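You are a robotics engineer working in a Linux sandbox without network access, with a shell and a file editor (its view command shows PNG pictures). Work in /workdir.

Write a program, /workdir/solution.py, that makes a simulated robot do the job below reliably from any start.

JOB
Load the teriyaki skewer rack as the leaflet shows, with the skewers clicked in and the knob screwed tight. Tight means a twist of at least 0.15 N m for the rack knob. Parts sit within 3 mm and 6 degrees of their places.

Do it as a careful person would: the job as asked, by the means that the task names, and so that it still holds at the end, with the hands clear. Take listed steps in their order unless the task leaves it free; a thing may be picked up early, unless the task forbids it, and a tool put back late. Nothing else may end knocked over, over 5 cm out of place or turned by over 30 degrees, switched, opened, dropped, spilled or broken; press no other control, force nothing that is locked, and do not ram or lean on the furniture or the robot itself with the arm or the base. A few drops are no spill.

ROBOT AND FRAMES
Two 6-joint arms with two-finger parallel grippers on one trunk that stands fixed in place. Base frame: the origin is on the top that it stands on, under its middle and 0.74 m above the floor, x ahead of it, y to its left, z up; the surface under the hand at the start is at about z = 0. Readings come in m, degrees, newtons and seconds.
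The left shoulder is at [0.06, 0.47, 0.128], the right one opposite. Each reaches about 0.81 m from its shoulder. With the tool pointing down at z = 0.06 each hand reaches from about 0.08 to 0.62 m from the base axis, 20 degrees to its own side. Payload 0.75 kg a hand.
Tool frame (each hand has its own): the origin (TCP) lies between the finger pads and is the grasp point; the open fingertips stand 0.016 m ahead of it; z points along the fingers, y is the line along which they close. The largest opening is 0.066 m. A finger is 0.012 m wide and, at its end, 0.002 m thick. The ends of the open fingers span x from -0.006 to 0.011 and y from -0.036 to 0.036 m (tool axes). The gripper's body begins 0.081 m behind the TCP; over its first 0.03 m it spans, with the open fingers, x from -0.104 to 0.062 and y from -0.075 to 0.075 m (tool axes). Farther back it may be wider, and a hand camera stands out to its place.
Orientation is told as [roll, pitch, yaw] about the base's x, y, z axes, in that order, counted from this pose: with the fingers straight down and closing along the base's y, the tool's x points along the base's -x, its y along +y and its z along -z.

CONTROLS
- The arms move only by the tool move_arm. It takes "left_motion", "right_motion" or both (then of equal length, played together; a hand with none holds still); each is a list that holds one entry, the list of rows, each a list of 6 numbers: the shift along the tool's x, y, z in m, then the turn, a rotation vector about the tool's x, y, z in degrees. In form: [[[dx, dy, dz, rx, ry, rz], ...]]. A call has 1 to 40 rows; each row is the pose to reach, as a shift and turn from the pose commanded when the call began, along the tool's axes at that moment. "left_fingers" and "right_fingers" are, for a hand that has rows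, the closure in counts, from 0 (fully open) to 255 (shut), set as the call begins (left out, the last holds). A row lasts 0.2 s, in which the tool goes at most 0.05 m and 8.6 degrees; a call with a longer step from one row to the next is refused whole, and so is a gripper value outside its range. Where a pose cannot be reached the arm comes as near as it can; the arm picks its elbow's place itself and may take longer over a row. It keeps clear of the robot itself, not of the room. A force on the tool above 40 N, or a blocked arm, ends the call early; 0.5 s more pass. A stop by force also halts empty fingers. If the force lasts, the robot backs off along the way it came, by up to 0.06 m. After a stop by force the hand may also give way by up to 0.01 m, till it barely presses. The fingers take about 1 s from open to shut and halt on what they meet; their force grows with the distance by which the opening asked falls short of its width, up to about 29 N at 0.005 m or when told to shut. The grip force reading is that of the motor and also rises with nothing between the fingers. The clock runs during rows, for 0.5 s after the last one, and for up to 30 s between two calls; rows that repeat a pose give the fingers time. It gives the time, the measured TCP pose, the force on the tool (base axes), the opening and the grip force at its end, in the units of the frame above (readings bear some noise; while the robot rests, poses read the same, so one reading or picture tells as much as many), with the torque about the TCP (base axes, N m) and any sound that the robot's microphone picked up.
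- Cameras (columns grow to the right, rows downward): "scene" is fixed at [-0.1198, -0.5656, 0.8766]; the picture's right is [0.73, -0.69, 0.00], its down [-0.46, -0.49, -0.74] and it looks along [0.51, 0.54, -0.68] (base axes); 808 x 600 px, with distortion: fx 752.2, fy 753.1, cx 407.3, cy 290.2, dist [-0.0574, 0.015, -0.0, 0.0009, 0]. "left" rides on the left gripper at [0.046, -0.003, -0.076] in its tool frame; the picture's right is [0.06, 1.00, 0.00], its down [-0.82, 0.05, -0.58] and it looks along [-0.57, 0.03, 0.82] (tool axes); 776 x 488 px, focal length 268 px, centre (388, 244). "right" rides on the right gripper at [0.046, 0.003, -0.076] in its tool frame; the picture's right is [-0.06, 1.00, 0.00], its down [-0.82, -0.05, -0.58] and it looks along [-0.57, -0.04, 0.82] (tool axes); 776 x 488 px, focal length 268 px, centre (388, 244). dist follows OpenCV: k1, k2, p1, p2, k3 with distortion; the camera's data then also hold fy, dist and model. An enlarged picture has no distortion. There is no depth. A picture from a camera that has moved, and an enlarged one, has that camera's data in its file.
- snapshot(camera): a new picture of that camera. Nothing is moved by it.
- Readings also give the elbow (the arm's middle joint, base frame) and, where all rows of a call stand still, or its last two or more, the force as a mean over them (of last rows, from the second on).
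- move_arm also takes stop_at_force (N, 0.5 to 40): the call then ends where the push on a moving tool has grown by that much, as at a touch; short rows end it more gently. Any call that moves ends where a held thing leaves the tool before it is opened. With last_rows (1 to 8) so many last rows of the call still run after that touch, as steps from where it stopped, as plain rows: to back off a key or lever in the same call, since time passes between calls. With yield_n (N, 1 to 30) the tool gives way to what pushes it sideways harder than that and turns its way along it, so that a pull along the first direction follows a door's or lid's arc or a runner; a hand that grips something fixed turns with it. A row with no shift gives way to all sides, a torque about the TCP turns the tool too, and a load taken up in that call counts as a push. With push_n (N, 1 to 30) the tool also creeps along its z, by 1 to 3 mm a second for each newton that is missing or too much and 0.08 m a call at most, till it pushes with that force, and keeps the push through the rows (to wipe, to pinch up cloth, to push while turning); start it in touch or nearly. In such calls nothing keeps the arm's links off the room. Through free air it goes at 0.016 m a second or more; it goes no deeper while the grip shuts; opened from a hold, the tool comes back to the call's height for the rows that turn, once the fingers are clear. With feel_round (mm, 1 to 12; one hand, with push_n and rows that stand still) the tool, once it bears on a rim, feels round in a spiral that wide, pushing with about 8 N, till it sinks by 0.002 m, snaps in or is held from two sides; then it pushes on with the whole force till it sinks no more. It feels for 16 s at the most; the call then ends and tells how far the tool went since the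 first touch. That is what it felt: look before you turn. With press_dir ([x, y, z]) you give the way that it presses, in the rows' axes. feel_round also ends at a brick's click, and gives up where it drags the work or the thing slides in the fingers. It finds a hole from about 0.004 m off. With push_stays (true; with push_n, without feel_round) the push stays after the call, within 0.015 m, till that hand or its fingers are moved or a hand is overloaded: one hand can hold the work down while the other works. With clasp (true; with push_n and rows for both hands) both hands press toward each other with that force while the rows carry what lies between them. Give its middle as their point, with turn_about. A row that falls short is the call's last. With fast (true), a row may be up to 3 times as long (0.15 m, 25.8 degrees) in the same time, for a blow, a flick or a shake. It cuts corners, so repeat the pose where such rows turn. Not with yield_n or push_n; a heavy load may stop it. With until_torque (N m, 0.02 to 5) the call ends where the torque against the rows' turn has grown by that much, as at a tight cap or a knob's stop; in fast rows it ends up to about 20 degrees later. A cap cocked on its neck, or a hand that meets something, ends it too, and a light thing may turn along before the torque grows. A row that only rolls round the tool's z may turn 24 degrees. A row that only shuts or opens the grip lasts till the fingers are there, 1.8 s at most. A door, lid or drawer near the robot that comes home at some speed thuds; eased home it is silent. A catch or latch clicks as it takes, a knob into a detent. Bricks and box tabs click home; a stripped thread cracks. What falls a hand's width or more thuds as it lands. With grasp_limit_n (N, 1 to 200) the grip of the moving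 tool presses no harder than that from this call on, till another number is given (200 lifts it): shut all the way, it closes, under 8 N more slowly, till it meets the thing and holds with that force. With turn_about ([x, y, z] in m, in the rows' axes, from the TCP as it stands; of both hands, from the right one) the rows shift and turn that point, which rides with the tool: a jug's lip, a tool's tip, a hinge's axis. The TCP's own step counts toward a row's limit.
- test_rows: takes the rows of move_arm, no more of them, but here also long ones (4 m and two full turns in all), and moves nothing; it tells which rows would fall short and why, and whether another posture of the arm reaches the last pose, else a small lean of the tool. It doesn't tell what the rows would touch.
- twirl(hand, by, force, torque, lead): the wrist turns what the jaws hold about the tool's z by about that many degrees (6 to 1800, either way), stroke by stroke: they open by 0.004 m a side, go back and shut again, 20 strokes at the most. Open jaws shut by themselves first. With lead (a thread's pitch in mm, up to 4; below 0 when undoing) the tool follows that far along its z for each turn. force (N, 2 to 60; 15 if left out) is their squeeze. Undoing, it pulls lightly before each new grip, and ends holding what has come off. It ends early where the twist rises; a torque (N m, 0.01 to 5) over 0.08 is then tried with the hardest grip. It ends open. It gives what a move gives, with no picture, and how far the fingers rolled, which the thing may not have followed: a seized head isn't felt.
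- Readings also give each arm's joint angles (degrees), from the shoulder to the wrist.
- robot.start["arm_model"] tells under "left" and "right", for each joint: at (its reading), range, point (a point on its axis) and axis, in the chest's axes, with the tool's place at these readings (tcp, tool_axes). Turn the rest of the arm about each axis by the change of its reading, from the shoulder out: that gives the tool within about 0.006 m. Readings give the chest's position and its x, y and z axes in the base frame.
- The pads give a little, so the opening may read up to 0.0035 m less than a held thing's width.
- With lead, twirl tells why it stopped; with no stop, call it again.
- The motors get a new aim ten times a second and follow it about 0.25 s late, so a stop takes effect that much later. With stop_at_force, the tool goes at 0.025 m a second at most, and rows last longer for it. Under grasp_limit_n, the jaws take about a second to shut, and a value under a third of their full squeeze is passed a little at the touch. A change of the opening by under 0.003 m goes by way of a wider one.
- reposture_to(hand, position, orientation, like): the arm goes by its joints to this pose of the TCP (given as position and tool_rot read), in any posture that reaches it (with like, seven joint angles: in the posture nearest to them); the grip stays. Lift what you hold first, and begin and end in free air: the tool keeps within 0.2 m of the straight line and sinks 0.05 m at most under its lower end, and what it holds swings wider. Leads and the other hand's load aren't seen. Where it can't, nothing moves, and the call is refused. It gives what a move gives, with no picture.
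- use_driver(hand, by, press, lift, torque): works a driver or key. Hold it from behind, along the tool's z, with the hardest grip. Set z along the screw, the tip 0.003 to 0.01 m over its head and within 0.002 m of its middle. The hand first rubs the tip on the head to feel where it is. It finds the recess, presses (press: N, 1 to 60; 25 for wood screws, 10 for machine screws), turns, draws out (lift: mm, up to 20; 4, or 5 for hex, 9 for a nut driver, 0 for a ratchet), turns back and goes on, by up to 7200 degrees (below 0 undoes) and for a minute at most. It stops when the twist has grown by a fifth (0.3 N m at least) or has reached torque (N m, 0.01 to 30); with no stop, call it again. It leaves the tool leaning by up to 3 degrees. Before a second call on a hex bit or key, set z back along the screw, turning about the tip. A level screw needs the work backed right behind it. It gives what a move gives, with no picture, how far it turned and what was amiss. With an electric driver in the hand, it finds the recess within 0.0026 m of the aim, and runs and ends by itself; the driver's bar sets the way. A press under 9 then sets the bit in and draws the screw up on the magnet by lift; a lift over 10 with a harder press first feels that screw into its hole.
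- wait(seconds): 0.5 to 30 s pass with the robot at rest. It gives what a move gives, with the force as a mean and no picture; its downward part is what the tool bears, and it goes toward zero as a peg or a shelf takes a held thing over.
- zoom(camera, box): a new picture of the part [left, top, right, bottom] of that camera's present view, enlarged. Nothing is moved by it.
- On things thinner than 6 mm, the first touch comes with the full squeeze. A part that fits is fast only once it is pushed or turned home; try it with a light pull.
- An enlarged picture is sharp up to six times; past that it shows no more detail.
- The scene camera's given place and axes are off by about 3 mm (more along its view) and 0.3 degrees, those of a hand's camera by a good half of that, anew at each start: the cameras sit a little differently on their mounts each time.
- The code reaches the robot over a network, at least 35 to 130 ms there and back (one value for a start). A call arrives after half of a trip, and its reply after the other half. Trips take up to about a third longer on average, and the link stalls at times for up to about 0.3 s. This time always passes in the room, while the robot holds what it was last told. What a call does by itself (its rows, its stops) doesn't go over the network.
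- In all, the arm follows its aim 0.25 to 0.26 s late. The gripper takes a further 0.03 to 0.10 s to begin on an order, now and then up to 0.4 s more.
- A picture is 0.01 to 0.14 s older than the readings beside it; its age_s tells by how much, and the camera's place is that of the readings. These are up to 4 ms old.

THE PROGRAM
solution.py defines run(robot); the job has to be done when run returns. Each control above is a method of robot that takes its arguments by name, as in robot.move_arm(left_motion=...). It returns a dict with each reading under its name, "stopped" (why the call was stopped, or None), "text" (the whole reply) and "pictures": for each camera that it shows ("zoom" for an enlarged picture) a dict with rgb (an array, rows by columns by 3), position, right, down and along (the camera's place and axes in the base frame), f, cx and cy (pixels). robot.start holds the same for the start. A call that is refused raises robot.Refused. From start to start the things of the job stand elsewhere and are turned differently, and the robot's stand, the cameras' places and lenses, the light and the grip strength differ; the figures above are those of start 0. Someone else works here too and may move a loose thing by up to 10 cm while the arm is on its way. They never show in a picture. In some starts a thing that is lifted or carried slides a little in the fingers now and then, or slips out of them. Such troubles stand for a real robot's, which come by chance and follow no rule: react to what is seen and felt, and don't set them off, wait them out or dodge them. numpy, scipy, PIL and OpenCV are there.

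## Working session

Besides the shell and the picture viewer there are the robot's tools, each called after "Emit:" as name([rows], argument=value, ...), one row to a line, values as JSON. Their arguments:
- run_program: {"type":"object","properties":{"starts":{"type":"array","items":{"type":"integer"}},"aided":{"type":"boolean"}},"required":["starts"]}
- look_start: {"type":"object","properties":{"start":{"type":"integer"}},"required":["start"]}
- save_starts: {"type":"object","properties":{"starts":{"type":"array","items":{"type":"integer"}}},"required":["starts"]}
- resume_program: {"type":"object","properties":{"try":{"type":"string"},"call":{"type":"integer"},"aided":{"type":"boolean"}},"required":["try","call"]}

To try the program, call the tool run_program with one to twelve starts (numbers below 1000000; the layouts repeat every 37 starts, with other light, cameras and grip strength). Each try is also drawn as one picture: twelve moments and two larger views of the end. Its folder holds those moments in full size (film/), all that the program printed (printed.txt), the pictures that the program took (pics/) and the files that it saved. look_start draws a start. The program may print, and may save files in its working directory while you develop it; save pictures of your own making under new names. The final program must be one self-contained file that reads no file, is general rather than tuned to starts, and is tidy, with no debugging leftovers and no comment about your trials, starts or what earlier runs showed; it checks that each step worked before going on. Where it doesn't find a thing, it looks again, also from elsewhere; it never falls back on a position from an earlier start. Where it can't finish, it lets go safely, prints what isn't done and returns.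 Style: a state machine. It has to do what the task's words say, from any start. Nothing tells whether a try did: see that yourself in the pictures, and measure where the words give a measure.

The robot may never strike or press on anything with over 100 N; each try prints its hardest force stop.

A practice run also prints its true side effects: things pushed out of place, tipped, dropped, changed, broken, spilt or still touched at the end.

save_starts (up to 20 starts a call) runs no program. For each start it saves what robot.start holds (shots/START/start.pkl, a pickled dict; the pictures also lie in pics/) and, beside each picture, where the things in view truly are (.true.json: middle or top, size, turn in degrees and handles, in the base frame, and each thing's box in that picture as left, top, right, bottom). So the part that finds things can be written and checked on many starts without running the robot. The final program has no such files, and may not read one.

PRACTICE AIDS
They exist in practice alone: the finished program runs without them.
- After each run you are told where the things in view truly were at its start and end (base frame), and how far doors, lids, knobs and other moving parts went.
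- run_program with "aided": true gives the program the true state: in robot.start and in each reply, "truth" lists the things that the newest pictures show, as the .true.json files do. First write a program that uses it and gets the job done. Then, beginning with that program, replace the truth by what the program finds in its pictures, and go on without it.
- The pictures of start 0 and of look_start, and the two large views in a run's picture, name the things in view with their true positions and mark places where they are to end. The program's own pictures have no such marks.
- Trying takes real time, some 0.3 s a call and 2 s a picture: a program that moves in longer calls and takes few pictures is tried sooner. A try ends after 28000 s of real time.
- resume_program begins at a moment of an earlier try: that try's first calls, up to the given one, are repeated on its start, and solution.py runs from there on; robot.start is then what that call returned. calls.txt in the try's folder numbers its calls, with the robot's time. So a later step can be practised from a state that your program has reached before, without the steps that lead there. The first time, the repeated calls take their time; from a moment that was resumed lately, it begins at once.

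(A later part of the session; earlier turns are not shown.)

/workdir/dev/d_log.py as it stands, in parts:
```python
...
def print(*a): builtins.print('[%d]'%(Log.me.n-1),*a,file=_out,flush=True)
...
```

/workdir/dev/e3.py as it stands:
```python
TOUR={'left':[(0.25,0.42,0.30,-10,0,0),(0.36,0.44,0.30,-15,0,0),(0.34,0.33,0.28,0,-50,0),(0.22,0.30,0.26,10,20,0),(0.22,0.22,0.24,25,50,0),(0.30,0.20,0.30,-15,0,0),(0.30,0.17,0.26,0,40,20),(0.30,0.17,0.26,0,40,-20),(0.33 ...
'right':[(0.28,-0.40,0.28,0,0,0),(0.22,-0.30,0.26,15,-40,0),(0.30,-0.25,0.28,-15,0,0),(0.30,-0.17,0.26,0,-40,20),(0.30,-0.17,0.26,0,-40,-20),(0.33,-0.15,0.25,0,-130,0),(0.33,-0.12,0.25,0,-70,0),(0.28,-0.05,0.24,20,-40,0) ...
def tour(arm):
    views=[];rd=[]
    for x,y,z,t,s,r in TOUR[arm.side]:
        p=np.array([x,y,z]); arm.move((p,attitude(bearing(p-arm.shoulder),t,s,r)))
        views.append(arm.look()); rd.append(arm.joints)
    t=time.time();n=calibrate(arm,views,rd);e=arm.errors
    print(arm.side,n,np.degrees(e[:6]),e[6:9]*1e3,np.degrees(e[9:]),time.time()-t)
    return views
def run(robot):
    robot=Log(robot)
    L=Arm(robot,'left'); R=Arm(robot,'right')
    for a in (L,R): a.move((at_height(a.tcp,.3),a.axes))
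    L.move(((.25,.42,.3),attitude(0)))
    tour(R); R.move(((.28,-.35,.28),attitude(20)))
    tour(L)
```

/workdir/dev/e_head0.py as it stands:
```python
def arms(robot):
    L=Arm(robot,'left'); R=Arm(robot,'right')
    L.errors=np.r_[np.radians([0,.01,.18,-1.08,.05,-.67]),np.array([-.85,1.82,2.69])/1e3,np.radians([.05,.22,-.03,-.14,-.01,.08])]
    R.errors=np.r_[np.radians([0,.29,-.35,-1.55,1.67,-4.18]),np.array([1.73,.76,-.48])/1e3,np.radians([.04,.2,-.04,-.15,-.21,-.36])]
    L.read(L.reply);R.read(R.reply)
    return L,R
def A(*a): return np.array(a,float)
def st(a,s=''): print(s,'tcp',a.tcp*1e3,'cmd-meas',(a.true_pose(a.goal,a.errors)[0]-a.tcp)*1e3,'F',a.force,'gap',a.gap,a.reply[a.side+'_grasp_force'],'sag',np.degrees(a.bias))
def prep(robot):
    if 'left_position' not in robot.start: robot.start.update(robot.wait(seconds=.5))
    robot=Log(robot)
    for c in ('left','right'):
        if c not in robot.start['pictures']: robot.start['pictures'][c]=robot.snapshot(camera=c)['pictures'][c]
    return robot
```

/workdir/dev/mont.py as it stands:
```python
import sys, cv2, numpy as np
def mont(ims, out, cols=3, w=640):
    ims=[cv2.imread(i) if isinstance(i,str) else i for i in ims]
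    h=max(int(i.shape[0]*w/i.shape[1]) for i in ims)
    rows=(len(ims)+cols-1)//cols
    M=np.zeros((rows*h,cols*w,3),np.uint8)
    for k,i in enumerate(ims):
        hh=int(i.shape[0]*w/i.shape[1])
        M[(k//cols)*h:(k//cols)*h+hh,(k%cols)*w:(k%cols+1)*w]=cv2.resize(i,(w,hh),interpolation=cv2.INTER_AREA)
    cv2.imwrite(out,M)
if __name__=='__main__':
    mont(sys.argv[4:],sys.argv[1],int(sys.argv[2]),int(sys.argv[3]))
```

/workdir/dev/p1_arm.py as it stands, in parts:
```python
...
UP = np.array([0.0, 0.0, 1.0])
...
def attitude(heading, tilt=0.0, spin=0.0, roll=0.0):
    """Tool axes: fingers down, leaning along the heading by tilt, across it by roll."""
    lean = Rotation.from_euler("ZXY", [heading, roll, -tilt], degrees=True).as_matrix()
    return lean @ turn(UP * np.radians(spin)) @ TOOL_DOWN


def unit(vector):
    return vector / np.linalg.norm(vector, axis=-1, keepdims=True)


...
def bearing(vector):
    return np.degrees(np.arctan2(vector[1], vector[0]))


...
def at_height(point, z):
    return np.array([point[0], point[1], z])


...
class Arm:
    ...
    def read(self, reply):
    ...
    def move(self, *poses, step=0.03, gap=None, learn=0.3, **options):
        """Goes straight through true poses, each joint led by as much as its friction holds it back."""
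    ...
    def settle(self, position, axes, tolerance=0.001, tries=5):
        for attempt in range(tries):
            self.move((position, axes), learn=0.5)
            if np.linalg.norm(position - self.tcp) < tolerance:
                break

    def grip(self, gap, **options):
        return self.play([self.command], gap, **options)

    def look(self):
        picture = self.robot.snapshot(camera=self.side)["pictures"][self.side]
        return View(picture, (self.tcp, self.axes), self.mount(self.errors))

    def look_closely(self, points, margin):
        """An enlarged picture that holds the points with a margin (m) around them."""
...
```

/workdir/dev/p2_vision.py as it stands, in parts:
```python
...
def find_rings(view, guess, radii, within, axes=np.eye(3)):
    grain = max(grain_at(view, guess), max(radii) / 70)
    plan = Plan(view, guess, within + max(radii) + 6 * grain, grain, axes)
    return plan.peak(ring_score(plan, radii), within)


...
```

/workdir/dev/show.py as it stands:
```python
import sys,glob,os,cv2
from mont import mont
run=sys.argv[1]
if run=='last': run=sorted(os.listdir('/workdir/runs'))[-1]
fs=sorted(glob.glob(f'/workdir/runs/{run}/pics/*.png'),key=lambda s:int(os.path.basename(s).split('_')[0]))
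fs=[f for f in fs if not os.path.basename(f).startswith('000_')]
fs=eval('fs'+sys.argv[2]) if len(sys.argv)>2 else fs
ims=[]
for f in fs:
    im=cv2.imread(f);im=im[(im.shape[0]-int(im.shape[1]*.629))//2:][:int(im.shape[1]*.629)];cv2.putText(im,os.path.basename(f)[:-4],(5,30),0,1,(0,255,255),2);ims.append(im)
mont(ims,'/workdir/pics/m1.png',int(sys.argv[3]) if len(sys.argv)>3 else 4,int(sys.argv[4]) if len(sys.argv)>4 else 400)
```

View /workdir/pics/m1.png

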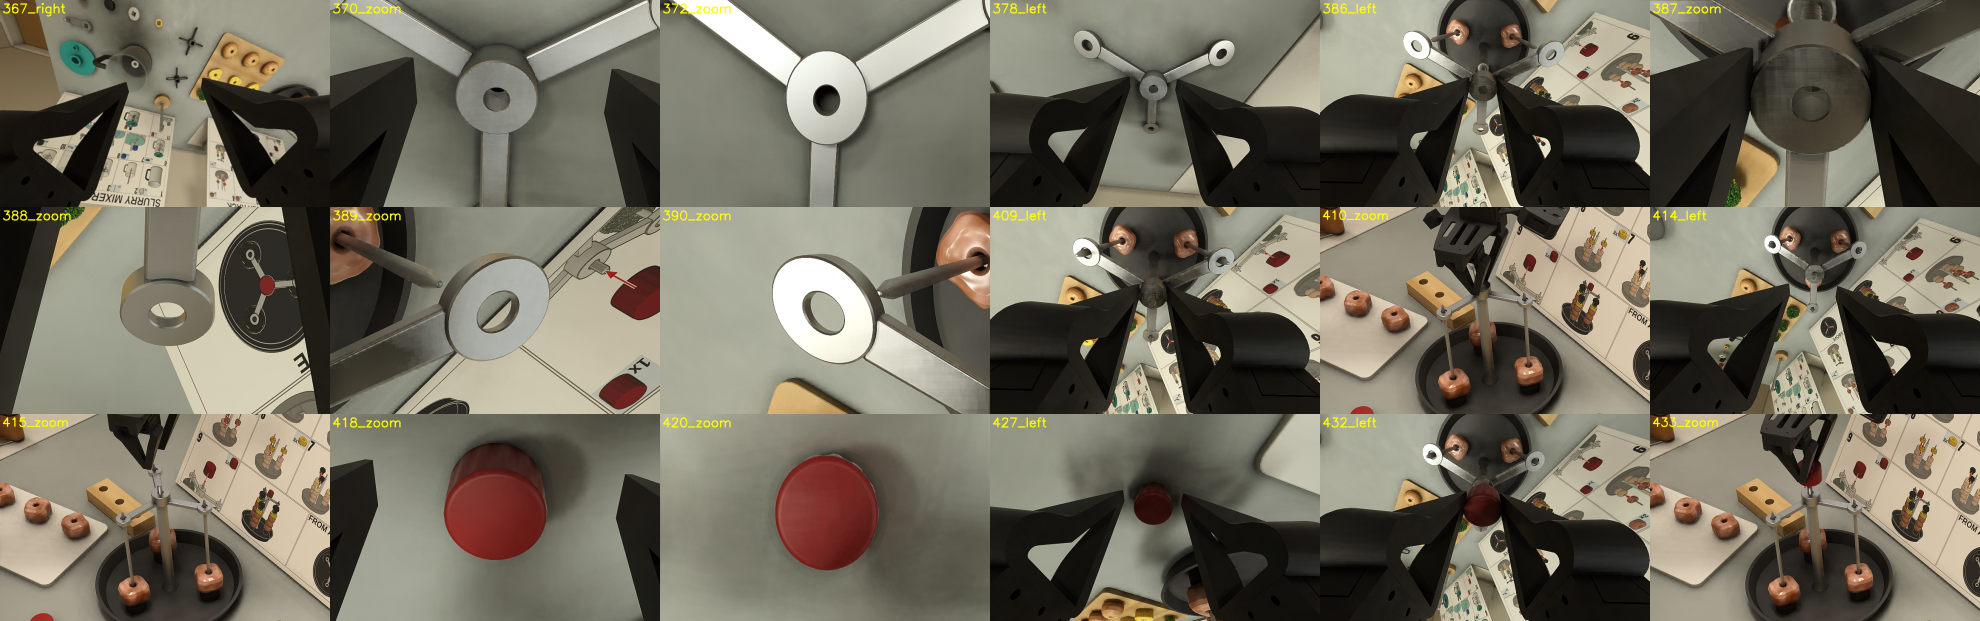

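```bash
cd /workdir/dev; cat > e8.py <<'E'
def sz(robot,box=(235,170,405,380)): robot.zoom(camera='scene',box=list(box))
SA,SB,SC=A(.3005,.1431,.0263),A(.3882,.1932,.0263),A(.3874,.0919,.0263)
ST=(SA+SB+SC)/3
def run(robot):
    robot=prep(robot); L,R=arms(robot)
    b=attitude(-60)
    g=L.tcp;h,s=find_rings(L.look_closely(g,.025),g,[.0145],.006);print('knob',(h-g)*1e3,s)
    t=ST-(h-g)
    L.settle(at_height(t,.214),b,.0007)
    for z in np.arange(.211,.19,-.002):
        ok=L.move((at_height(t,z),b),learn=0,step=.004); st(L,round(z,3))
        if L.tcp[2]-z>.003 and L.force[2]>5: break
    L.look();sz(robot)
    for k in range(5):
        r=robot.twirl(hand='left',by=720,force=15,torque=.25,lead=1.0);L.read(r);st(L);print(r['left_ft_torque'],np.degrees(L.joints),r['clock'])
        L.look();sz(robot)
        if r['stopped'] or 'twist' in r['text']: break
E
cat p1_arm.py p2_vision.py d_log.py e_head0.py e8.py > ../solution.py
```

```text
(no output)
```

Emit:
resume_program(try="012_start0", call=386)

```text
start 0: the program ran to its end; ended at 851 s after 30 calls; force stops 0; side effects: sk brace is still touched; sk knob is still touched; picture: runs/013_start0/film.png
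truly, at the start (base frame, m): skewer rack middle [0.361, 0.145, 0.094], turned -90.0 degrees; chicken chunk middle [0.22, 0.445, 0.02], turned 107.0 degrees; chicken chunk middle [0.241, 0.376, 0.02], turned 154.0 degrees; chicken chunk middle [0.262, 0.307, 0.02], turned -159.0 degrees; mushroom cap middle [0.25, -0.027, 0.021], turned 118.0 degrees; mushroom cap middle [0.247, -0.099, 0.021], turned 165.0 degrees; mushroom cap middle [0.243, -0.171, 0.021], turned -148.0 degrees; chicken chunk middle [0.289, 0.466, 0.02], turned 169.0 degrees; chicken chunk middle [0.31, 0.397, 0.02], turned -144.0 degrees; chicken chunk middle [0.331, 0.328, 0.02], turned -97.0 degrees; pineapple chunk middle [0.32, -0.031, 0.018], turned -180.0 degrees; pineapple chunk middle [0.317, -0.104, 0.018], turned -133.0 degrees; pineapple chunk middle [0.315, -0.176, 0.018], turned -86.0 degrees; broccoli crown middle [0.394, -0.034, 0.029], turned -149.0 degrees; broccoli crown middle [0.39, -0.106, 0.029], turned -102.0 degrees; broccoli crown middle [0.387, -0.178, 0.029], turned -55.0 degrees
truly, at the end (base frame, m): skewer rack middle [0.361, 0.145, 0.094], turned -90.0 degrees; chicken chunk middle [0.39, 0.095, 0.042], turned 60.0 degrees; chicken chunk middle [0.303, 0.145, 0.042], turned 171.0 degrees; chicken chunk middle [0.391, 0.196, 0.042], turned 141.0 degrees; mushroom cap middle [0.25, -0.027, 0.021], turned 118.0 degrees; mushroom cap middle [0.247, -0.099, 0.021], turned 165.0 degrees; mushroom cap middle [0.243, -0.171, 0.021], turned -148.0 degrees; chicken chunk middle [0.289, 0.466, 0.02], turned 169.0 degrees; chicken chunk middle [0.31, 0.397, 0.02], turned -144.0 degrees; chicken chunk middle [0.331, 0.328, 0.02], turned -97.0 degrees; pineapple chunk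 middle [0.32, -0.031, 0.018], turned -180.0 degrees; pineapple chunk middle [0.317, -0.104, 0.018], turned -133.0 degrees; pineapple chunk middle [0.315, -0.176, 0.018], turned -86.0 degrees; broccoli crown middle [0.394, -0.034, 0.029], turned -149.0 degrees; broccoli crown middle [0.39, -0.106, 0.029], turned -102.0 degrees; broccoli crown middle [0.387, -0.178, 0.029], turned -55.0 degrees
```

```bash
cd /workdir/dev; cat ../runs/013_start0/out.txt | sed 's/ sag.*//' ; python3 show.py last '[2:]' 6 330; tail -1 ../runs/013_start0/calls.txt
```

```text
[0]   >> start None ['2.86 times; it has an f, cx and cy of its own']
[3] knob [ 0.1  -0.18  0.  ] 0.3835117816925049
[9] 0.211 tcp [359.36 142.18 210.23] cmd-meas [-0.77  0.73  0.77] F [ 3.3 -3.4  1.8] gap 0.0288 29.5
[10] 0.209 tcp [358.36 142.78 207.84] cmd-meas [0.24 0.13 1.16] F [ 4.6 -3.5  1.7] gap 0.0288 28.9
[11] 0.207 tcp [358.86 142.48 206.83] cmd-meas [-0.26  0.43  0.17] F [ 1.6 -1.4  3.9] gap 0.0288 29.1
[12] 0.205 tcp [358.66 142.58 206.74] cmd-meas [-0.06  0.33 -1.74] F [ 3.3 -3.3  6.5] gap 0.0288 29.1
[13] 0.203 tcp [358.55 142.78 206.43] cmd-meas [ 0.04  0.13 -3.43] F [-1.8  1.5  6.6] gap 0.0288 29.4
[16]   >> twirl None ['fingers rolled: 271.0', 'strokes: 5']
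[16]  tcp [356.94 143.22 203.89] cmd-meas [ 1.66 -0.3  -0.89] F [ 2.05 -2.3  -0.01] gap 0.0659 0.1
[16] [-0.05, 0.0, 0.05] [-48.13  16.87  71.9    1.95  91.81 151.91] 607.1
[19]   >> twirl None ['fingers rolled: 54.0', 'strokes: 3']
[19]  tcp [358.52 141.94 197.15] cmd-meas [0.07 0.97 5.85] F [ 4.27 -4.47  2.09] gap 0.0659 0.0
[19] [0.02, 0.06, 0.03] [-48.44  17.55  72.21   2.73  91.19 175.01] 674.8
[22]   >> twirl None ['fingers rolled: 28.0', 'strokes: 3']
[22]  tcp [358.71 141.06 191.05] cmd-meas [-0.11  1.85 11.96] F [ 1.88 -1.62  0.3 ] gap 0.0659 0.1
[22] [-0.05, 0.04, -0.04] [-48.54  17.72  73.11   2.83  90.11 175.06] 745.6
[25]   >> twirl None ['fingers rolled: 41.0', 'strokes: 3']
[25]  tcp [358.89 141.99 181.6 ] cmd-meas [-0.29  0.92 21.4 ] F [ 2.75 -2.77  0.88] gap 0.0659 0.1
[25] [0.01, 0.04, 0.07] [-48.82  18.29  74.1    3.66  89.42 175.13] 819.1
[28]   >> twirl the arm has no room for the strokes ['fingers rolled: 13.0', 'strokes: 3', 'stopped: the arm has no room for the strokes']
[28]  tcp [358.08 142.72 181.35] cmd-meas [ 0.52  0.19 21.65] F [ 1.1 -0.4  0.3] gap 0.0263 13.5
[28] [-0.01, -0.12, 0.07] [-49.19  18.28  74.19   4.44  89.65 167.25] 850.3
416 850.7 s zoom
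```

View /workdir/pics/m1.png

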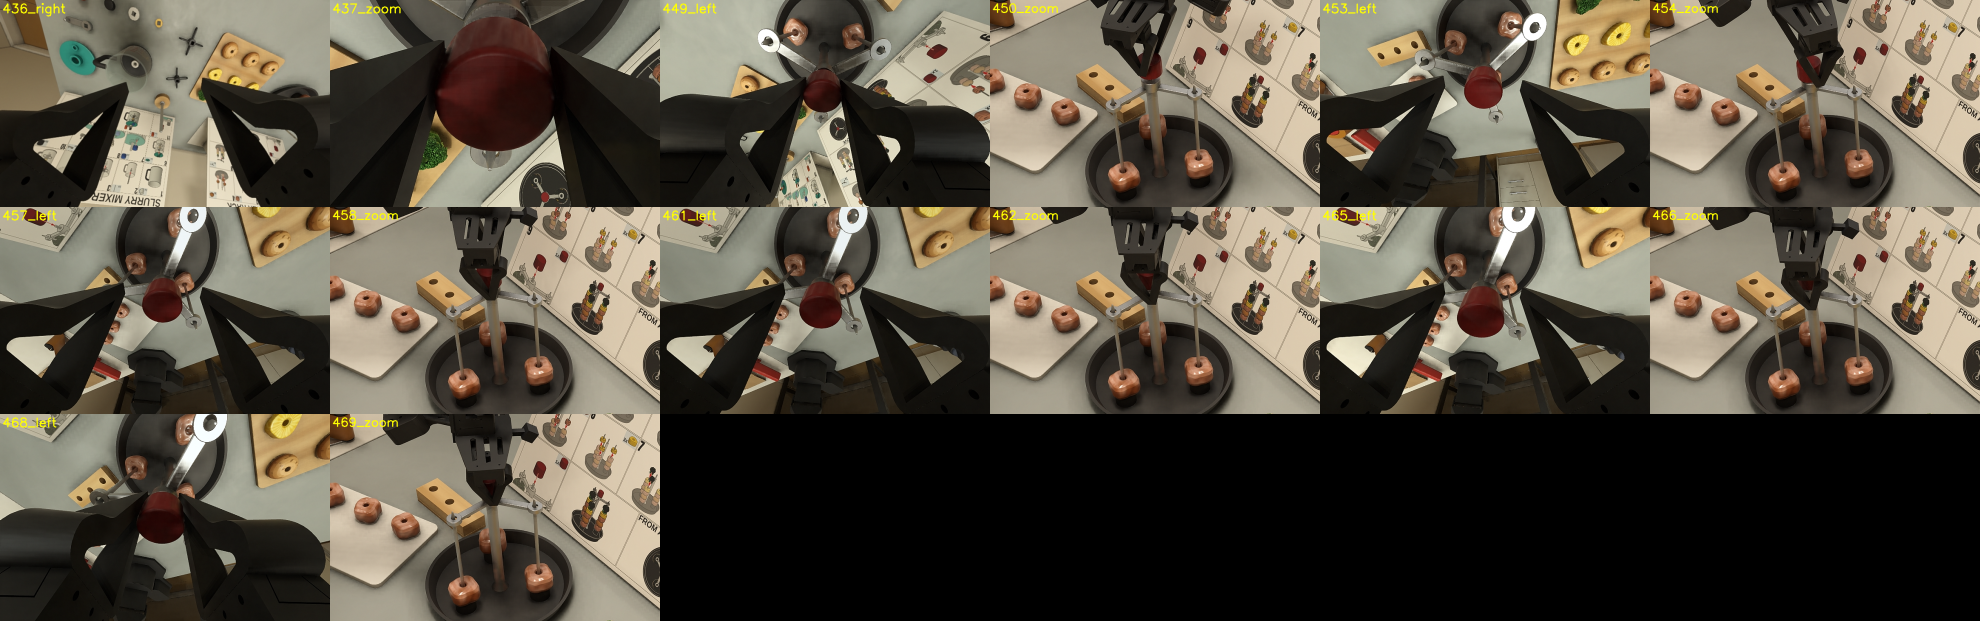

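```bash
cd /workdir/dev; cat > e8.py <<'E'
def sz(robot,box=(290,205,365,290)): robot.zoom(camera='scene',box=list(box))
SA,SB,SC=A(.3005,.1431,.0263),A(.3882,.1932,.0263),A(.3874,.0919,.0263)
ST=(SA+SB+SC)/3
def top(L,z):
    g=at_height(ST,z);v=L.look_closely(g-UP*.012,.035);h,s=find_rings(v,g,[.0145],.008);r=unit(h-v.eye)
    k=(ST-v.eye)[:2]@r[:2]/(r[:2]@r[:2]);print('knob top',(v.eye+k*r)*1e3,s);return (v.eye+k*r)[2]
def run(robot):
    robot=prep(robot); L,R=arms(robot)
    h0=bearing(ST-L.shoulder)
    L.move((at_height(ST,.225),attitude(h0)),(at_height(ST,.225),attitude(h0+150)))
    b=attitude(h0+150)
    g=L.tcp;h,s=find_rings(L.look_closely(g,.025),g,[.0145],.006);print('knob',(h-g)*1e3,s)
    t=ST-(h-g)
    L.settle(at_height(t,.214),b,.0007)
    for z in np.arange(.211,.19,-.002):
        ok=L.move((at_height(t,z),b),learn=0,step=.004); st(L,round(z,3))
        if L.tcp[2]-z>.003 and L.force[2]>5: break
    sz(robot)
    for k in range(8):
        for h in range(120,-151,-30):
            L.move((at_height(ST,z),attitude(h0+h)),learn=0);z=L.tcp[2]-.003
            print(h,(L.tcp-at_height(ST,0))*1e3,L.force,L.reply['left_ft_torque'],np.degrees(L.goal-L.joints)[5].round(2))
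            done=abs(L.reply['left_ft_torque'][2])>.2
            if done: break
        if done: L.move((L.tcp,L.axes),learn=0)
        L.grip(.045);z=top(L,L.tcp[2]);sz(robot)
        if done: break
        L.move((at_height(ST,z),attitude(h0)),(at_height(ST,z),b));L.settle(at_height(ST,z),b);L.grip(0);z-=.003
    L.move((at_height(ST,.24),L.axes))
E
cat p1_arm.py p2_vision.py d_log.py e_head0.py e8.py > ../solution.py
```

```text
(no output)
```

Emit:
resume_program(try="012_start0", call=386)

```text
start 0: the program ran to its end; ended at 824 s after 149 calls; force stops 0; side effects: none; picture: runs/014_start0/film.png
truly, at the start (base frame, m): skewer rack middle [0.361, 0.145, 0.094], turned -90.0 degrees; chicken chunk middle [0.22, 0.445, 0.02], turned 107.0 degrees; chicken chunk middle [0.241, 0.376, 0.02], turned 154.0 degrees; chicken chunk middle [0.262, 0.307, 0.02], turned -159.0 degrees; mushroom cap middle [0.25, -0.027, 0.021], turned 118.0 degrees; mushroom cap middle [0.247, -0.099, 0.021], turned 165.0 degrees; mushroom cap middle [0.243, -0.171, 0.021], turned -148.0 degrees; chicken chunk middle [0.289, 0.466, 0.02], turned 169.0 degrees; chicken chunk middle [0.31, 0.397, 0.02], turned -144.0 degrees; chicken chunk middle [0.331, 0.328, 0.02], turned -97.0 degrees; pineapple chunk middle [0.32, -0.031, 0.018], turned -180.0 degrees; pineapple chunk middle [0.317, -0.104, 0.018], turned -133.0 degrees; pineapple chunk middle [0.315, -0.176, 0.018], turned -86.0 degrees; broccoli crown middle [0.394, -0.034, 0.029], turned -149.0 degrees; broccoli crown middle [0.39, -0.106, 0.029], turned -102.0 degrees; broccoli crown middle [0.387, -0.178, 0.029], turned -55.0 degrees
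truly, at the end (base frame, m): skewer rack middle [0.361, 0.146, 0.094], turned -90.0 degrees; chicken chunk middle [0.39, 0.095, 0.042], turned 60.0 degrees; chicken chunk middle [0.303, 0.145, 0.042], turned 170.0 degrees; chicken chunk middle [0.391, 0.196, 0.042], turned 141.0 degrees; mushroom cap middle [0.25, -0.027, 0.021], turned 118.0 degrees; mushroom cap middle [0.247, -0.099, 0.021], turned 165.0 degrees; mushroom cap middle [0.243, -0.171, 0.021], turned -148.0 degrees; chicken chunk middle [0.289, 0.466, 0.02], turned 169.0 degrees; chicken chunk middle [0.31, 0.397, 0.02], turned -144.0 degrees; chicken chunk middle [0.331, 0.328, 0.02], turned -97.0 degrees; pineapple chunk middle [0.32, -0.031, 0.018], turned -180.0 degrees; pineapple chunk middle [0.317, -0.104, 0.018], turned -133.0 degrees; pineapple chunk middle [0.315, -0.176, 0.018], turned -86.0 degrees; broccoli crown middle [0.394, -0.034, 0.029], turned -149.0 degrees; broccoli crown middle [0.39, -0.106, 0.029], turned -102.0 degrees; broccoli crown middle [0.387, -0.178, 0.029], turned -55.0 degrees
```

```bash
cd /workdir/dev; cat ../runs/014_start0/out.txt | sed 's/ sag.*//' ; python3 show.py last '[2:]' 6 330; tail -1 ../runs/014_start0/calls.txt
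```

```text
[0]   >> start None ['2.86 times; it has an f, cx and cy of its own']
[4] knob [-0.01  0.21  0.  ] 0.4176022410392761
[7] 0.211 tcp [358.16 141.88 210.93] cmd-meas [0.56 0.63 0.07] F [ 3.4 -4.9  2.2] gap 0.0288 29.1
[8] 0.209 tcp [357.65 140.79 209.35] cmd-meas [ 1.06  1.73 -0.35] F [ 2.6 -2.3  2.2] gap 0.0288 29.0
[9] 0.207 tcp [358.16 141.78 206.85] cmd-meas [0.56 0.74 0.15] F [ 3.5 -4.1  2.2] gap 0.0288 29.7
[10] 0.205 tcp [357.85 142.19 204.66] cmd-meas [0.86 0.33 0.34] F [ 3.1 -3.8  2. ] gap 0.0288 29.4
[11] 0.203 tcp [358.05 141.99 204.15] cmd-meas [ 0.66  0.53 -1.15] F [ 1.9 -2.7  0.7] gap 0.0288 29.0
[12] 0.201 tcp [358.25 141.99 202.05] cmd-meas [ 0.47  0.53 -1.05] F [ 4.2 -4.2  7.7] gap 0.0288 28.8
[13] 0.199 tcp [358.25 141.99 201.95] cmd-meas [ 0.47  0.53 -2.95] F [ 3.3 -4.   9.1] gap 0.0288 29.1
[14] 0.197 tcp [358.25 141.99 201.94] cmd-meas [ 0.47  0.53 -4.94] F [ 3.4 -3.2  9.5] gap 0.0288 29.1
[16] 120 [ -0.86  -0.64 201.84] [ 1.4 -2.7  7.8] [-0.07, 0.19, 0.13] 0.45
[17] 90 [ -0.96  -0.44 201.93] [-2.   0.7  0.6] [0.0, 0.12, 0.1] 0.51
[18] 60 [ -1.16  -0.14 201.74] [ 0.6 -2.1  4.6] [-0.05, -0.04, 0.11] 0.29
[19] 30 [ -1.46   0.36 201.64] [-1.5 -0.5  5.9] [0.02, 0.0, 0.1] 0.56
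[20] 0 [ -1.25   0.66 201.54] [-4.2  3.8  0.4] [-0.11, 0.02, 0.12] 0.41
[21] -30 [ -0.65   0.76 201.54] [-4.8  4.7 -0.3] [-0.08, 0.04, 0.09] 0.54
[22] -60 [ -0.25   0.76 201.43] [ 1.6 -0.9  5.3] [0.0, 0.11, 0.11] 0.36
[23] -90 [  0.35   0.66 201.13] [ 4.4 -2.9  8.2] [0.09, 0.19, 0.06] 0.64
[24] -120 [  0.55   0.16 201.02] [ 3.1 -1.7  6.9] [0.14, 0.07, 0.11] 0.47
[25] -150 [  0.35  -0.34 201.03] [ 1.2 -1.4  1.3] [-0.17, -0.05, 0.07] 0.7
[27] knob top [358.6  142.37 202.  ] 0.437853068113327
[34] 120 [ -0.45   0.06 201.54] [ 2.4 -3.5  7.5] [0.06, 0.07, 0.1] 0.28
[35] 90 [ -0.45   0.06 201.54] [ 1.5 -0.5  5.1] [0.09, 0.21, 0.09] -0.13
[36] 60 [ -0.36  -0.04 201.43] [-1.9  1.5  1.2] [-0.11, 0.08, 0.11] 0.34
[37] 30 [ -0.36  -0.14 201.33] [-1.8  2.4  0.8] [-0.16, -0.01, 0.07] 0.13
[38] 0 [ -0.35  -0.24 201.25] [-0.2  0.1  2.7] [-0.13, 0.08, 0.1] -0.14
[39] -30 [ -0.56  -0.24 200.94] [ 2.9 -3.4  5. ] [-0.16, 0.26, 0.09] 0.24
[40] -60 [ -0.66  -0.24 200.84] [ 1.6 -1.1  6. ] [0.03, 0.21, 0.14] 0.13
[41] -90 [ -0.66  -0.14 200.74] [ 1.3 -1.8  5.7] [0.16, 0.17, 0.07] -0.19
[42] -120 [ -0.66  -0.14 200.64] [-1.8  1.7  1.3] [0.02, 0.1, 0.08] 0.24
[43] -150 [ -0.66  -0.14 200.54] [-5.   4.5  0.6] [-0.06, -0.03, 0.1] -0.25
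[45] knob top [358.57 142.27 200.23] 0.49155211448669434
[52] 120 [ -0.76  -0.04 200.14] [-0.3 -1.3  7.7] [0.01, 0.09, 0.11] 0.1
[53] 90 [ -0.76  -0.03 199.93] [-3.7  3.1  2.7] [-0.21, 0.0, 0.09] 0.26
[54] 60 [ -0.76   0.06 199.74] [-0.5 -1.2  8.4] [0.08, 0.09, 0.1] 0.32
[55] 30 [ -0.66   0.17 199.53] [-2.3 -0.5  4.8] [0.04, -0.03, 0.13] 0.28
[56] 0 [ -0.66   0.06 199.43] [-1.3  0.4  3. ] [0.05, 0.07, 0.08] 0.15
[57] -30 [ -0.66   0.06 199.23] [ 1.8 -4.3 10.9] [0.15, 0.26, 0.09] 0.43
[58] -60 [ -0.66   0.06 199.24] [-4.6  3.2  0.7] [-0.2, 0.12, 0.12] 0.59
[59] -90 [ -0.36  -0.04 199.13] [ 2.  -2.6  9.2] [0.15, 0.23, 0.11] 0.13
[60] -120 [ -0.36  -0.03 199.03] [ 0.6 -1.  10.3] [0.09, 0.12, 0.11] 0.35
[61] -150 [ -0.36  -0.04 198.94] [-0.4 -0.9  6.4] [0.04, 0.06, 0.1] 0.52
[63] knob top [358.63 142.48 200.  ] 0.4316213130950928
[70] 120 [ -0.56   0.26 199.64] [ 4.  -5.   6.3] [0.17, 0.27, 0.12] 0.2
[71] 90 [ -0.36   0.26 199.43] [ 1.8 -3.  11.5] [0.1, 0.28, 0.1] 0.2
[72] 60 [ -0.36   0.16 199.33] [-3.9  5.1  0.1] [-0.11, -0.01, 0.05] 0.03
[73] 30 [ -0.36  -0.04 199.24] [-3.4  1.5  1. ] [-0.11, 0.05, 0.1] 0.06
[74] 0 [ -0.36  -0.14 199.14] [-0.1 -1.5  4.8] [-0.19, 0.24, 0.11] -0.0
[75] -30 [ -0.56  -0.14 199.04] [-1.4  0.7  2.5] [-0.24, 0.18, 0.13] 0.01
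[76] -60 [ -0.76  -0.23 199.04] [-1.2  0.9  4.6] [-0.14, 0.18, 0.09] 0.05
[77] -90 [ -0.86  -0.23 198.94] [-3.4  0.3  4. ] [-0.13, 0.06, 0.09] 0.35
[78] -120 [ -0.86  -0.13 198.83] [ 1.5 -3.1  9.4] [0.0, 0.23, 0.09] 0.29
[79] -150 [ -0.86  -0.03 198.74] [-0.6  0.   5.9] [-0.07, 0.08, 0.1] 0.33
[81] knob top [358.59 142.34 199.21] 0.4630467891693115
[87] 120 [ -0.56   0.47 198.63] [ 0.9 -1.5  4.9] [-0.01, 0.15, 0.11] -0.04
[88] 90 [ -0.36   0.36 198.53] [ 2.5 -4.5  9.5] [0.14, 0.16, 0.11] 0.19
[89] 60 [ -0.26   0.16 198.44] [-2.7  3.2 -0.9] [-0.12, -0.01, 0.14] -0.12
[90] 30 [ -0.06  -0.14 198.43] [ 1.5 -2.   4.8] [-0.19, 0.22, 0.11] 0.01
[91] 0 [ -0.16  -0.34 198.34] [-1.6  0.9  2.7] [-0.26, 0.13, 0.09] 0.2
[92] -30 [ -0.36  -0.44 198.14] [ 0.7 -2.   5.4] [-0.13, 0.28, 0.07] 0.08
[93] -60 [ -0.56  -0.43 198.04] [ 1.3 -3.4  5.8] [-0.07, 0.24, 0.09] -0.19
[94] -90 [ -0.86  -0.03 198.04] [ 3.2 -5.5  9.6] [0.15, 0.31, 0.09] 0.23
[95] -120 [ -0.96   0.17 197.93] [-1.5  1.3  2.3] [-0.21, 0.08, 0.09] 0.07
[96] -150 [ -0.96   0.36 197.85] [-3.9  3.   1.7] [-0.04, -0.03, 0.11] -0.02
[98] knob top [358.68 142.65 198.38] 0.45982712507247925
[107] 120 [ -0.56   0.07 198.23] [ 2.2 -2.5  9.6] [0.01, 0.01, 0.06] 0.36
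[108] 90 [ -0.56   0.07 198.13] [ 1.4 -2.1  8.8] [0.08, 0.14, 0.13] 0.04
[109] 60 [ -0.46  -0.03 198.03] [ 1.6 -2.   7.4] [-0.04, 0.08, 0.13] 0.16
[110] 30 [ -0.56  -0.03 197.94] [ 1.  -0.7  3.1] [-0.09, -0.05, 0.11] 0.02
[111] 0 [ -0.56  -0.13 197.94] [-1.8  1.5  2.9] [-0.23, 0.22, 0.09] 0.32
[112] -30 [ -0.46  -0.33 197.54] [ 0.2 -3.   7.4] [-0.09, 0.29, 0.12] 0.31
[113] -60 [ -0.56  -0.33 197.44] [ 1.3 -2.7  7.7] [0.0, 0.31, 0.08] -0.04
[114] -90 [ -0.66  -0.33 197.34] [ 1.8 -4.3  9. ] [0.06, 0.25, 0.11] 0.24
[115] -120 [ -0.66  -0.23 197.24] [ 0.3 -3.   8.1] [0.05, 0.05, 0.14] -0.16
[116] -150 [ -0.66  -0.13 197.14] [-1.2 -0.1  4.7] [-0.14, 0.18, 0.11] 0.22
[118] knob top [358.54 142.16 197.21] 0.48743048310279846
[125] 120 [ -0.56  -0.43 196.34] [ 2.8 -4.5  1. ] [0.14, 0.13, 0.1] 0.27
[126] 90 [ -0.56  -0.33 196.15] [ 1.3 -3.7  5.5] [-0.08, 0.15, 0.13] 0.19
[127] 60 [ -0.66  -0.23 196.04] [-0.3 -0.9  3.8] [-0.09, 0.12, 0.09] 0.42
[128] 30 [ -0.66  -0.13 195.94] [ 2.2 -3.3  7.8] [0.06, 0.19, 0.1] 0.41
[129] 0 [ -0.76  -0.03 195.84] [-4.7  2.1  0.4] [-0.28, -0.01, 0.07] 0.14
[130] -30 [ -0.66   0.07 195.75] [-0.8 -0.3  4.2] [-0.15, 0.24, 0.09] 0.38
[131] -60 [ -0.66   0.07 195.64] [ 1.1 -2.4  5.4] [-0.09, 0.27, 0.09] 0.22
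[132] -90 [ -0.56  -0.03 195.53] [-2.3  0.7  1.4] [-0.06, 0.17, 0.11] 0.46
[133] -120 [ -0.46  -0.13 195.44] [-0.6 -1.3  3.7] [0.01, 0.0, 0.08] -0.01
[134] -150 [ -0.36   0.17 195.24] [ 2.1 -2.4 10.7] [-0.03, 0.24, 0.1] 0.2
[136] knob top [358.71 142.77 196.95] 0.4310426115989685
[142] 120 [ -0.46   0.37 197.23] [-0.8  0.2  5. ] [0.07, 0.11, 0.1] 0.3
[143] 90 [ -0.26   0.16 197.14] [-4.6  4.6  0.2] [-0.16, -0.16, 0.09] -0.14
[144] 60 [ -0.16  -0.03 196.94] [ 0.9 -2.7  8.3] [-0.06, 0.12, 0.38] 0.9
[147] knob top [358.63 143.03 193.93] 0.5077997446060181
535 823.5 s move_arm
```

View /workdir/pics/m1.png

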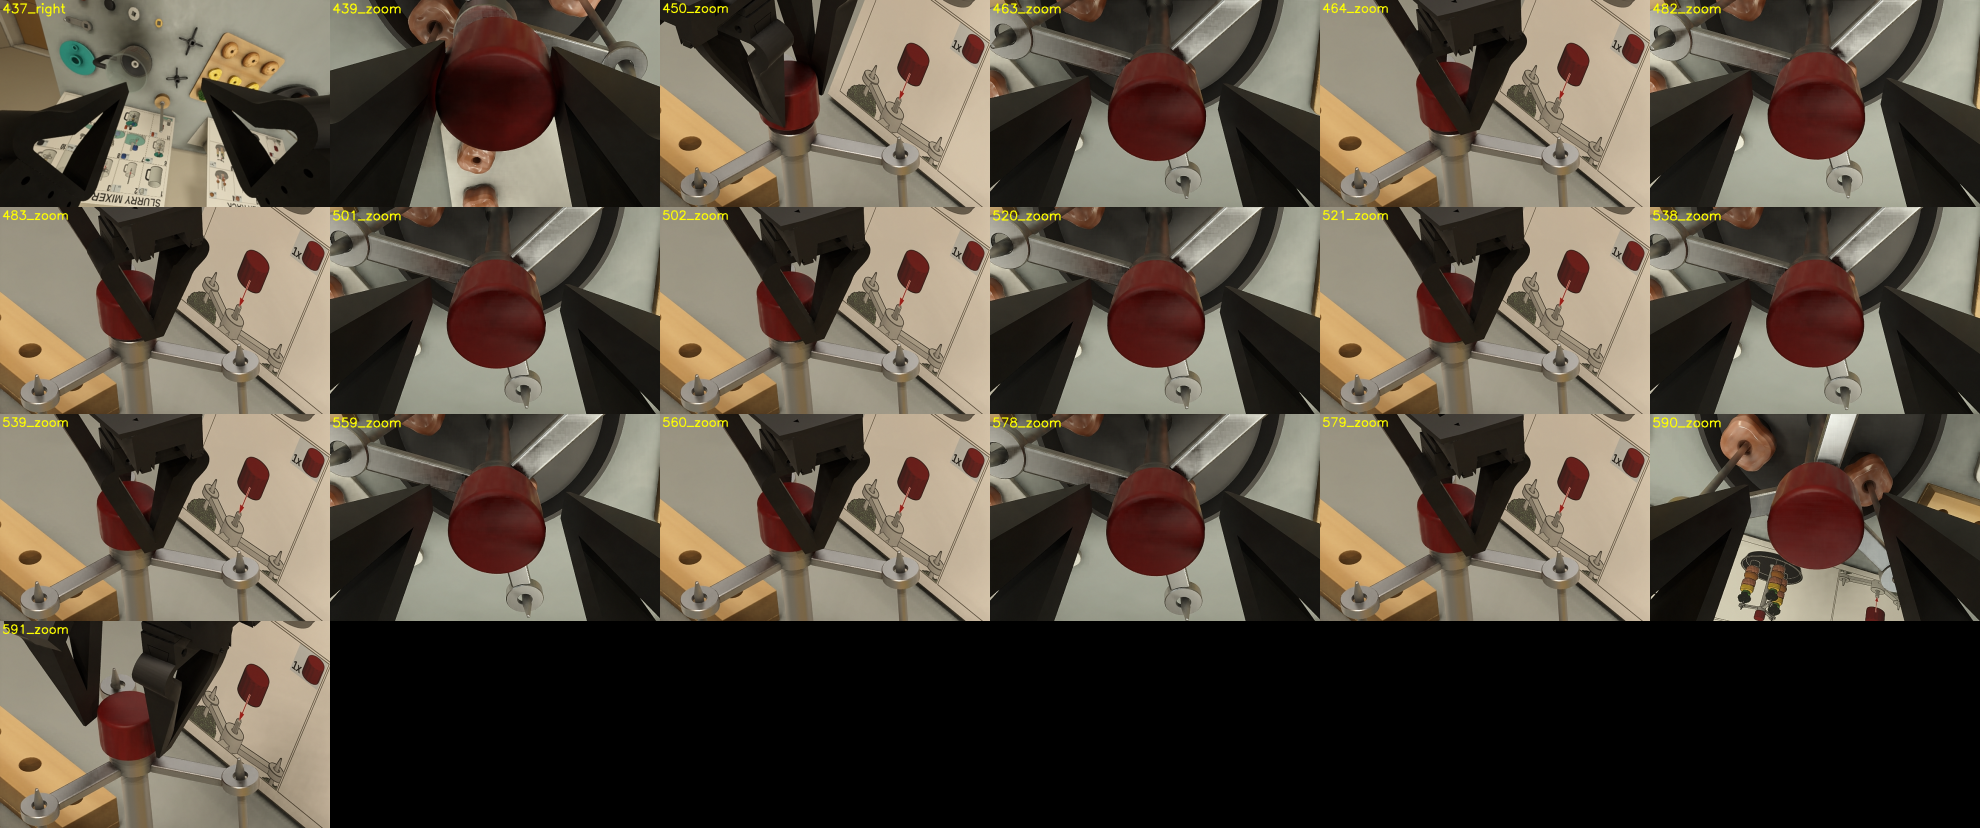

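```bash
cd /workdir/dev; cat > e8.py <<'E'
SA,SB,SC=A(.3005,.1431,.0263),A(.3882,.1932,.0263),A(.3874,.0919,.0263)
ST=(SA+SB+SC)/3
def run(robot):
    robot=prep(robot); L,R=arms(robot)
    h0=bearing(ST-L.shoulder)
    for h in list(range(116,40,-4))+list(range(30,-50,-15)):
        L.move((L.tcp,attitude(h0+h)),learn=0)
        print(h,(L.tcp-at_height(ST,0))*1e3,L.force,L.reply['left_ft_torque'],np.degrees(L.goal-L.joints)[5].round(2),L.gap,L.reply['chest position'])
    print(L.reply['text'])
    for k in range(3): print(robot.wait(seconds=1)['left_ft_torque'])
    L.move((L.tcp,L.axes),learn=0)
    L.grip(.045)
    L.move((at_height(ST,.24),L.axes))
E
cat p1_arm.py p2_vision.py d_log.py e_head0.py e8.py > ../solution.py
```

```text
(no output)
```

Emit:
resume_program(try="014_start0", call=528)

```text
start 0: the program ran to its end; ended at 853 s after 33 calls; force stops 0; side effects: none; picture: runs/015_start0/film.png
truly, at the start (base frame, m): skewer rack middle [0.361, 0.145, 0.094], turned -90.0 degrees; chicken chunk middle [0.22, 0.445, 0.02], turned 107.0 degrees; chicken chunk middle [0.241, 0.376, 0.02], turned 154.0 degrees; chicken chunk middle [0.262, 0.307, 0.02], turned -159.0 degrees; mushroom cap middle [0.25, -0.027, 0.021], turned 118.0 degrees; mushroom cap middle [0.247, -0.099, 0.021], turned 165.0 degrees; mushroom cap middle [0.243, -0.171, 0.021], turned -148.0 degrees; chicken chunk middle [0.289, 0.466, 0.02], turned 169.0 degrees; chicken chunk middle [0.31, 0.397, 0.02], turned -144.0 degrees; chicken chunk middle [0.331, 0.328, 0.02], turned -97.0 degrees; pineapple chunk middle [0.32, -0.031, 0.018], turned -180.0 degrees; pineapple chunk middle [0.317, -0.104, 0.018], turned -133.0 degrees; pineapple chunk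 middle [0.315, -0.176, 0.018], turned -86.0 degrees; broccoli crown middle [0.394, -0.034, 0.029], turned -149.0 degrees; broccoli crown middle [0.39, -0.106, 0.029], turned -102.0 degrees; broccoli crown middle [0.387, -0.178, 0.029], turned -55.0 degrees
truly, at the end (base frame, m): skewer rack middle [0.361, 0.146, 0.094], turned -90.0 degrees; chicken chunk middle [0.39, 0.095, 0.042], turned 60.0 degrees; chicken chunk middle [0.303, 0.145, 0.042], turned 170.0 degrees; chicken chunk middle [0.391, 0.196, 0.042], turned 141.0 degrees; mushroom cap middle [0.25, -0.027, 0.021], turned 118.0 degrees; mushroom cap middle [0.247, -0.099, 0.021], turned 165.0 degrees; mushroom cap middle [0.243, -0.171, 0.021], turned -148.0 degrees; chicken chunk middle [0.289, 0.466, 0.02], turned 169.0 degrees; chicken chunk middle [0.31, 0.397, 0.02], turned -144.0 degrees; chicken chunk middle [0.331, 0.328, 0.02], turned -97.0 degrees; pineapple chunk middle [0.32, -0.031, 0.018], turned -180.0 degrees; pineapple chunk middle [0.317, -0.104, 0.018], turned -133.0 degrees; pineapple chunk middle [0.315, -0.176, 0.018], turned -86.0 degrees; broccoli crown middle [0.394, -0.034, 0.029], turned -149.0 degrees; broccoli crown middle [0.39, -0.106, 0.029], turned -102.0 degrees; broccoli crown middle [0.387, -0.178, 0.029], turned -55.0 degrees
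```

```bash
cd /workdir/dev; cat ../runs/015_start0/out.txt | sed 's/ sag.*//'; ls ../runs/015_start0
```

```text
[3] 116 [ -0.26   0.56 197.34] [-4.5  4.1  4.7] [-0.2, -0.16, 0.14] -0.54 0.0284 [0.0002, 0.0001, 0.128]
[4] 112 [ -0.26   0.56 197.34] [-2.8  2.1  5.7] [-0.09, -0.04, 0.11] -0.57 0.0284 [0.0002, 0.0001, 0.128]
[5] 108 [ -0.16   0.56 197.34] [-3.8  3.1  3.6] [-0.13, -0.06, 0.13] -0.56 0.0284 [0.0002, 0.0001, 0.128]
[6] 104 [ -0.16   0.56 197.34] [-1.3  1.8  5.4] [-0.06, -0.06, 0.1] -0.56 0.0284 [0.0002, 0.0001, 0.128]
[7] 100 [ -0.16   0.46 197.35] [-3.2  1.7  6. ] [-0.03, 0.04, 0.09] -0.56 0.0284 [0.0002, 0.0001, 0.128]
[8] 96 [ -0.16   0.46 197.24] [-2.1  3.4  5. ] [-0.18, -0.07, 0.12] -0.24 0.0284 [0.0002, 0.0001, 0.128]
[9] 92 [ -0.06   0.46 197.24] [-0.6  1.3  5.8] [-0.07, -0.03, 0.13] -0.36 0.0284 [0.0002, 0.0001, 0.128]
[10] 88 [ -0.06   0.46 197.25] [-2.  -0.6  5.9] [-0.04, -0.02, 0.17] -0.45 0.0284 [0.0002, 0.0001, 0.128]
[11] 84 [ -0.06   0.46 197.25] [-1.  -0.2  4.9] [0.08, 0.04, 0.18] -0.36 0.0284 [0.0002, 0.0001, 0.128]
[12] 80 [ -0.06   0.46 197.25] [-0.3  0.   6.4] [0.06, 0.03, 0.19] -0.36 0.0284 [0.0002, 0.0001, 0.128]
[13] 76 [ -0.06   0.36 197.25] [-1.   0.4  5.8] [0.09, 0.02, 0.21] -0.14 0.0284 [0.0002, 0.0001, 0.128]
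[14] 72 [ -0.06   0.36 197.25] [-0.4 -0.7  5.9] [0.06, 0.0, 0.28] -0.36 0.0284 [0.0002, 0.0001, 0.128]
[15] 68 [ -0.06   0.36 197.25] [-0.6  0.4  5.4] [0.07, -0.01, 0.31] -0.09 0.0284 [0.0002, 0.0001, 0.128]
[16] 64 [ -0.06   0.36 197.25] [-1.4  0.7  6.8] [-0.06, 0.0, 0.35] 0.11 0.0284 [0.0002, 0.0001, 0.128]
[17] 60 [  0.04   0.26 197.25] [-1.3  0.3  6.1] [0.06, 0.02, 0.41] 0.22 0.0284 [0.0002, 0.0001, 0.128]
[18] 56 [ -0.06   0.26 197.15] [-2.2 -0.4  5.5] [-0.04, -0.03, 0.5] -0.01 0.0284 [0.0002, 0.0001, 0.128]
[19] 52 [ -0.16   0.16 197.15] [-1.1 -1.   5.7] [0.01, -0.04, 0.56] 0.52 0.0285 [0.0002, 0.0001, 0.128]
[20] 48 [ -0.46   0.16 197.05] [-1.9  0.4  6.1] [-0.17, 0.03, 0.57] 0.75 0.0285 [0.0002, 0.0001, 0.128]
[21] 44 [ -1.46   0.16 196.96] [-2.8  0.8  6.5] [-0.09, -0.05, 0.46] 0.35 0.0288 [0.0002, 0.0001, 0.128]
[22] 30 [ -4.57   1.38 196.65] [-1.1 -0.8 10.9] [0.05, 0.06, 0.33] 0.31 0.028 [0.0002, 0.0001, 0.128]
[23] 15 [ -6.97   4.08 196.65] [-0.7 -0.1 11.4] [0.29, 0.03, 0.29] -0.11 0.0265 [0.0002, 0.0001, 0.128]
[24] 0 [ -8.17   7.99 196.31] [ 0.4 -1.2 11.2] [0.26, -0.01, 0.35] 0.28 0.0243 [0.0002, 0.0001, 0.128]
[25] -15 [ -7.55  12.65 196.64] [-1.8  1.3  7.6] [0.01, -0.2, 0.19] -0.3 0.0206 [0.0002, 0.0001, 0.128]
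[26]   >> move_arm stopped in row 4 (left hand): the held thing left the tool; the commanded pose is now the measured one ['stopped in row 4 (left hand): the held thing left the tool; the commanded pose is now the measured one']
[26] -30 [ -7.44  22.02 195.69] [-2.8  3.9 -1.3] [-0.03, 0.0, -0.11] 0.0 0.0001 [0.0002, 0.0001, 0.128]
[27] -45 [ -5.23  22.71 194.88] [ 5.  -4.8  3.5] [0.04, -0.03, 0.09] 0.78 0.0001 [0.0002, 0.0001, 0.128]
[27] clock: 844.6
left_position: [0.3568, 0.1674, 0.1955]
left_tool_rot: [1.0, 0.9, -92.4]
left_wrist_force: [5.0, -4.8, 3.5]
left_ft_torque: [0.04, -0.03, 0.09]
left_finger_gap: 0.0001
left_grasp_force: 22.2
left_joint angles: [46.2, 12.7, 0.0, 79.7, -1.3, 87.5, -46.2]
left_elbow: [0.1469, 0.3803, 0.4067]
right_position: [0.2811, -0.3416, 0.2826]
right_tool_rot: [1.6, -1.4, 16.1]
right_wrist_force: [-0.6, 0.3, 0.2]
right_ft_torque: [-0.05, -0.02, -0.01]
right_finger_gap: 0.0658
right_grasp_force: 0.1
right_joint angles: [29.1, -19.8, 0.0, 99.9, 1.3, 98.3, 13.2]
right_elbow: [0.0194, -0.491, 0.4282]
left joints allow a turn about the tool's z of: [120.0, -220.0]
chest position: [0.0002, 0.0001, 0.128]
chest axes: [[1.0, 0.0, 0.0], [0.0, 1.0, 0.0], [0.0, 0.0, 1.0]]
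[28] [0.04, -0.01, 0.13]
[29] [0.06, -0.04, 0.07]
[30] [0.03, -0.02, 0.06]
calls.txt
film
film.png
log.pkl
out.txt
pics
printed.txt
solution.py
views.pkl
```

```bash
cd /workdir/dev; cat p1_arm.py p2_vision.py d_log.py e_head0.py e3.py > ../solution.py
```

```text
(no output)
```

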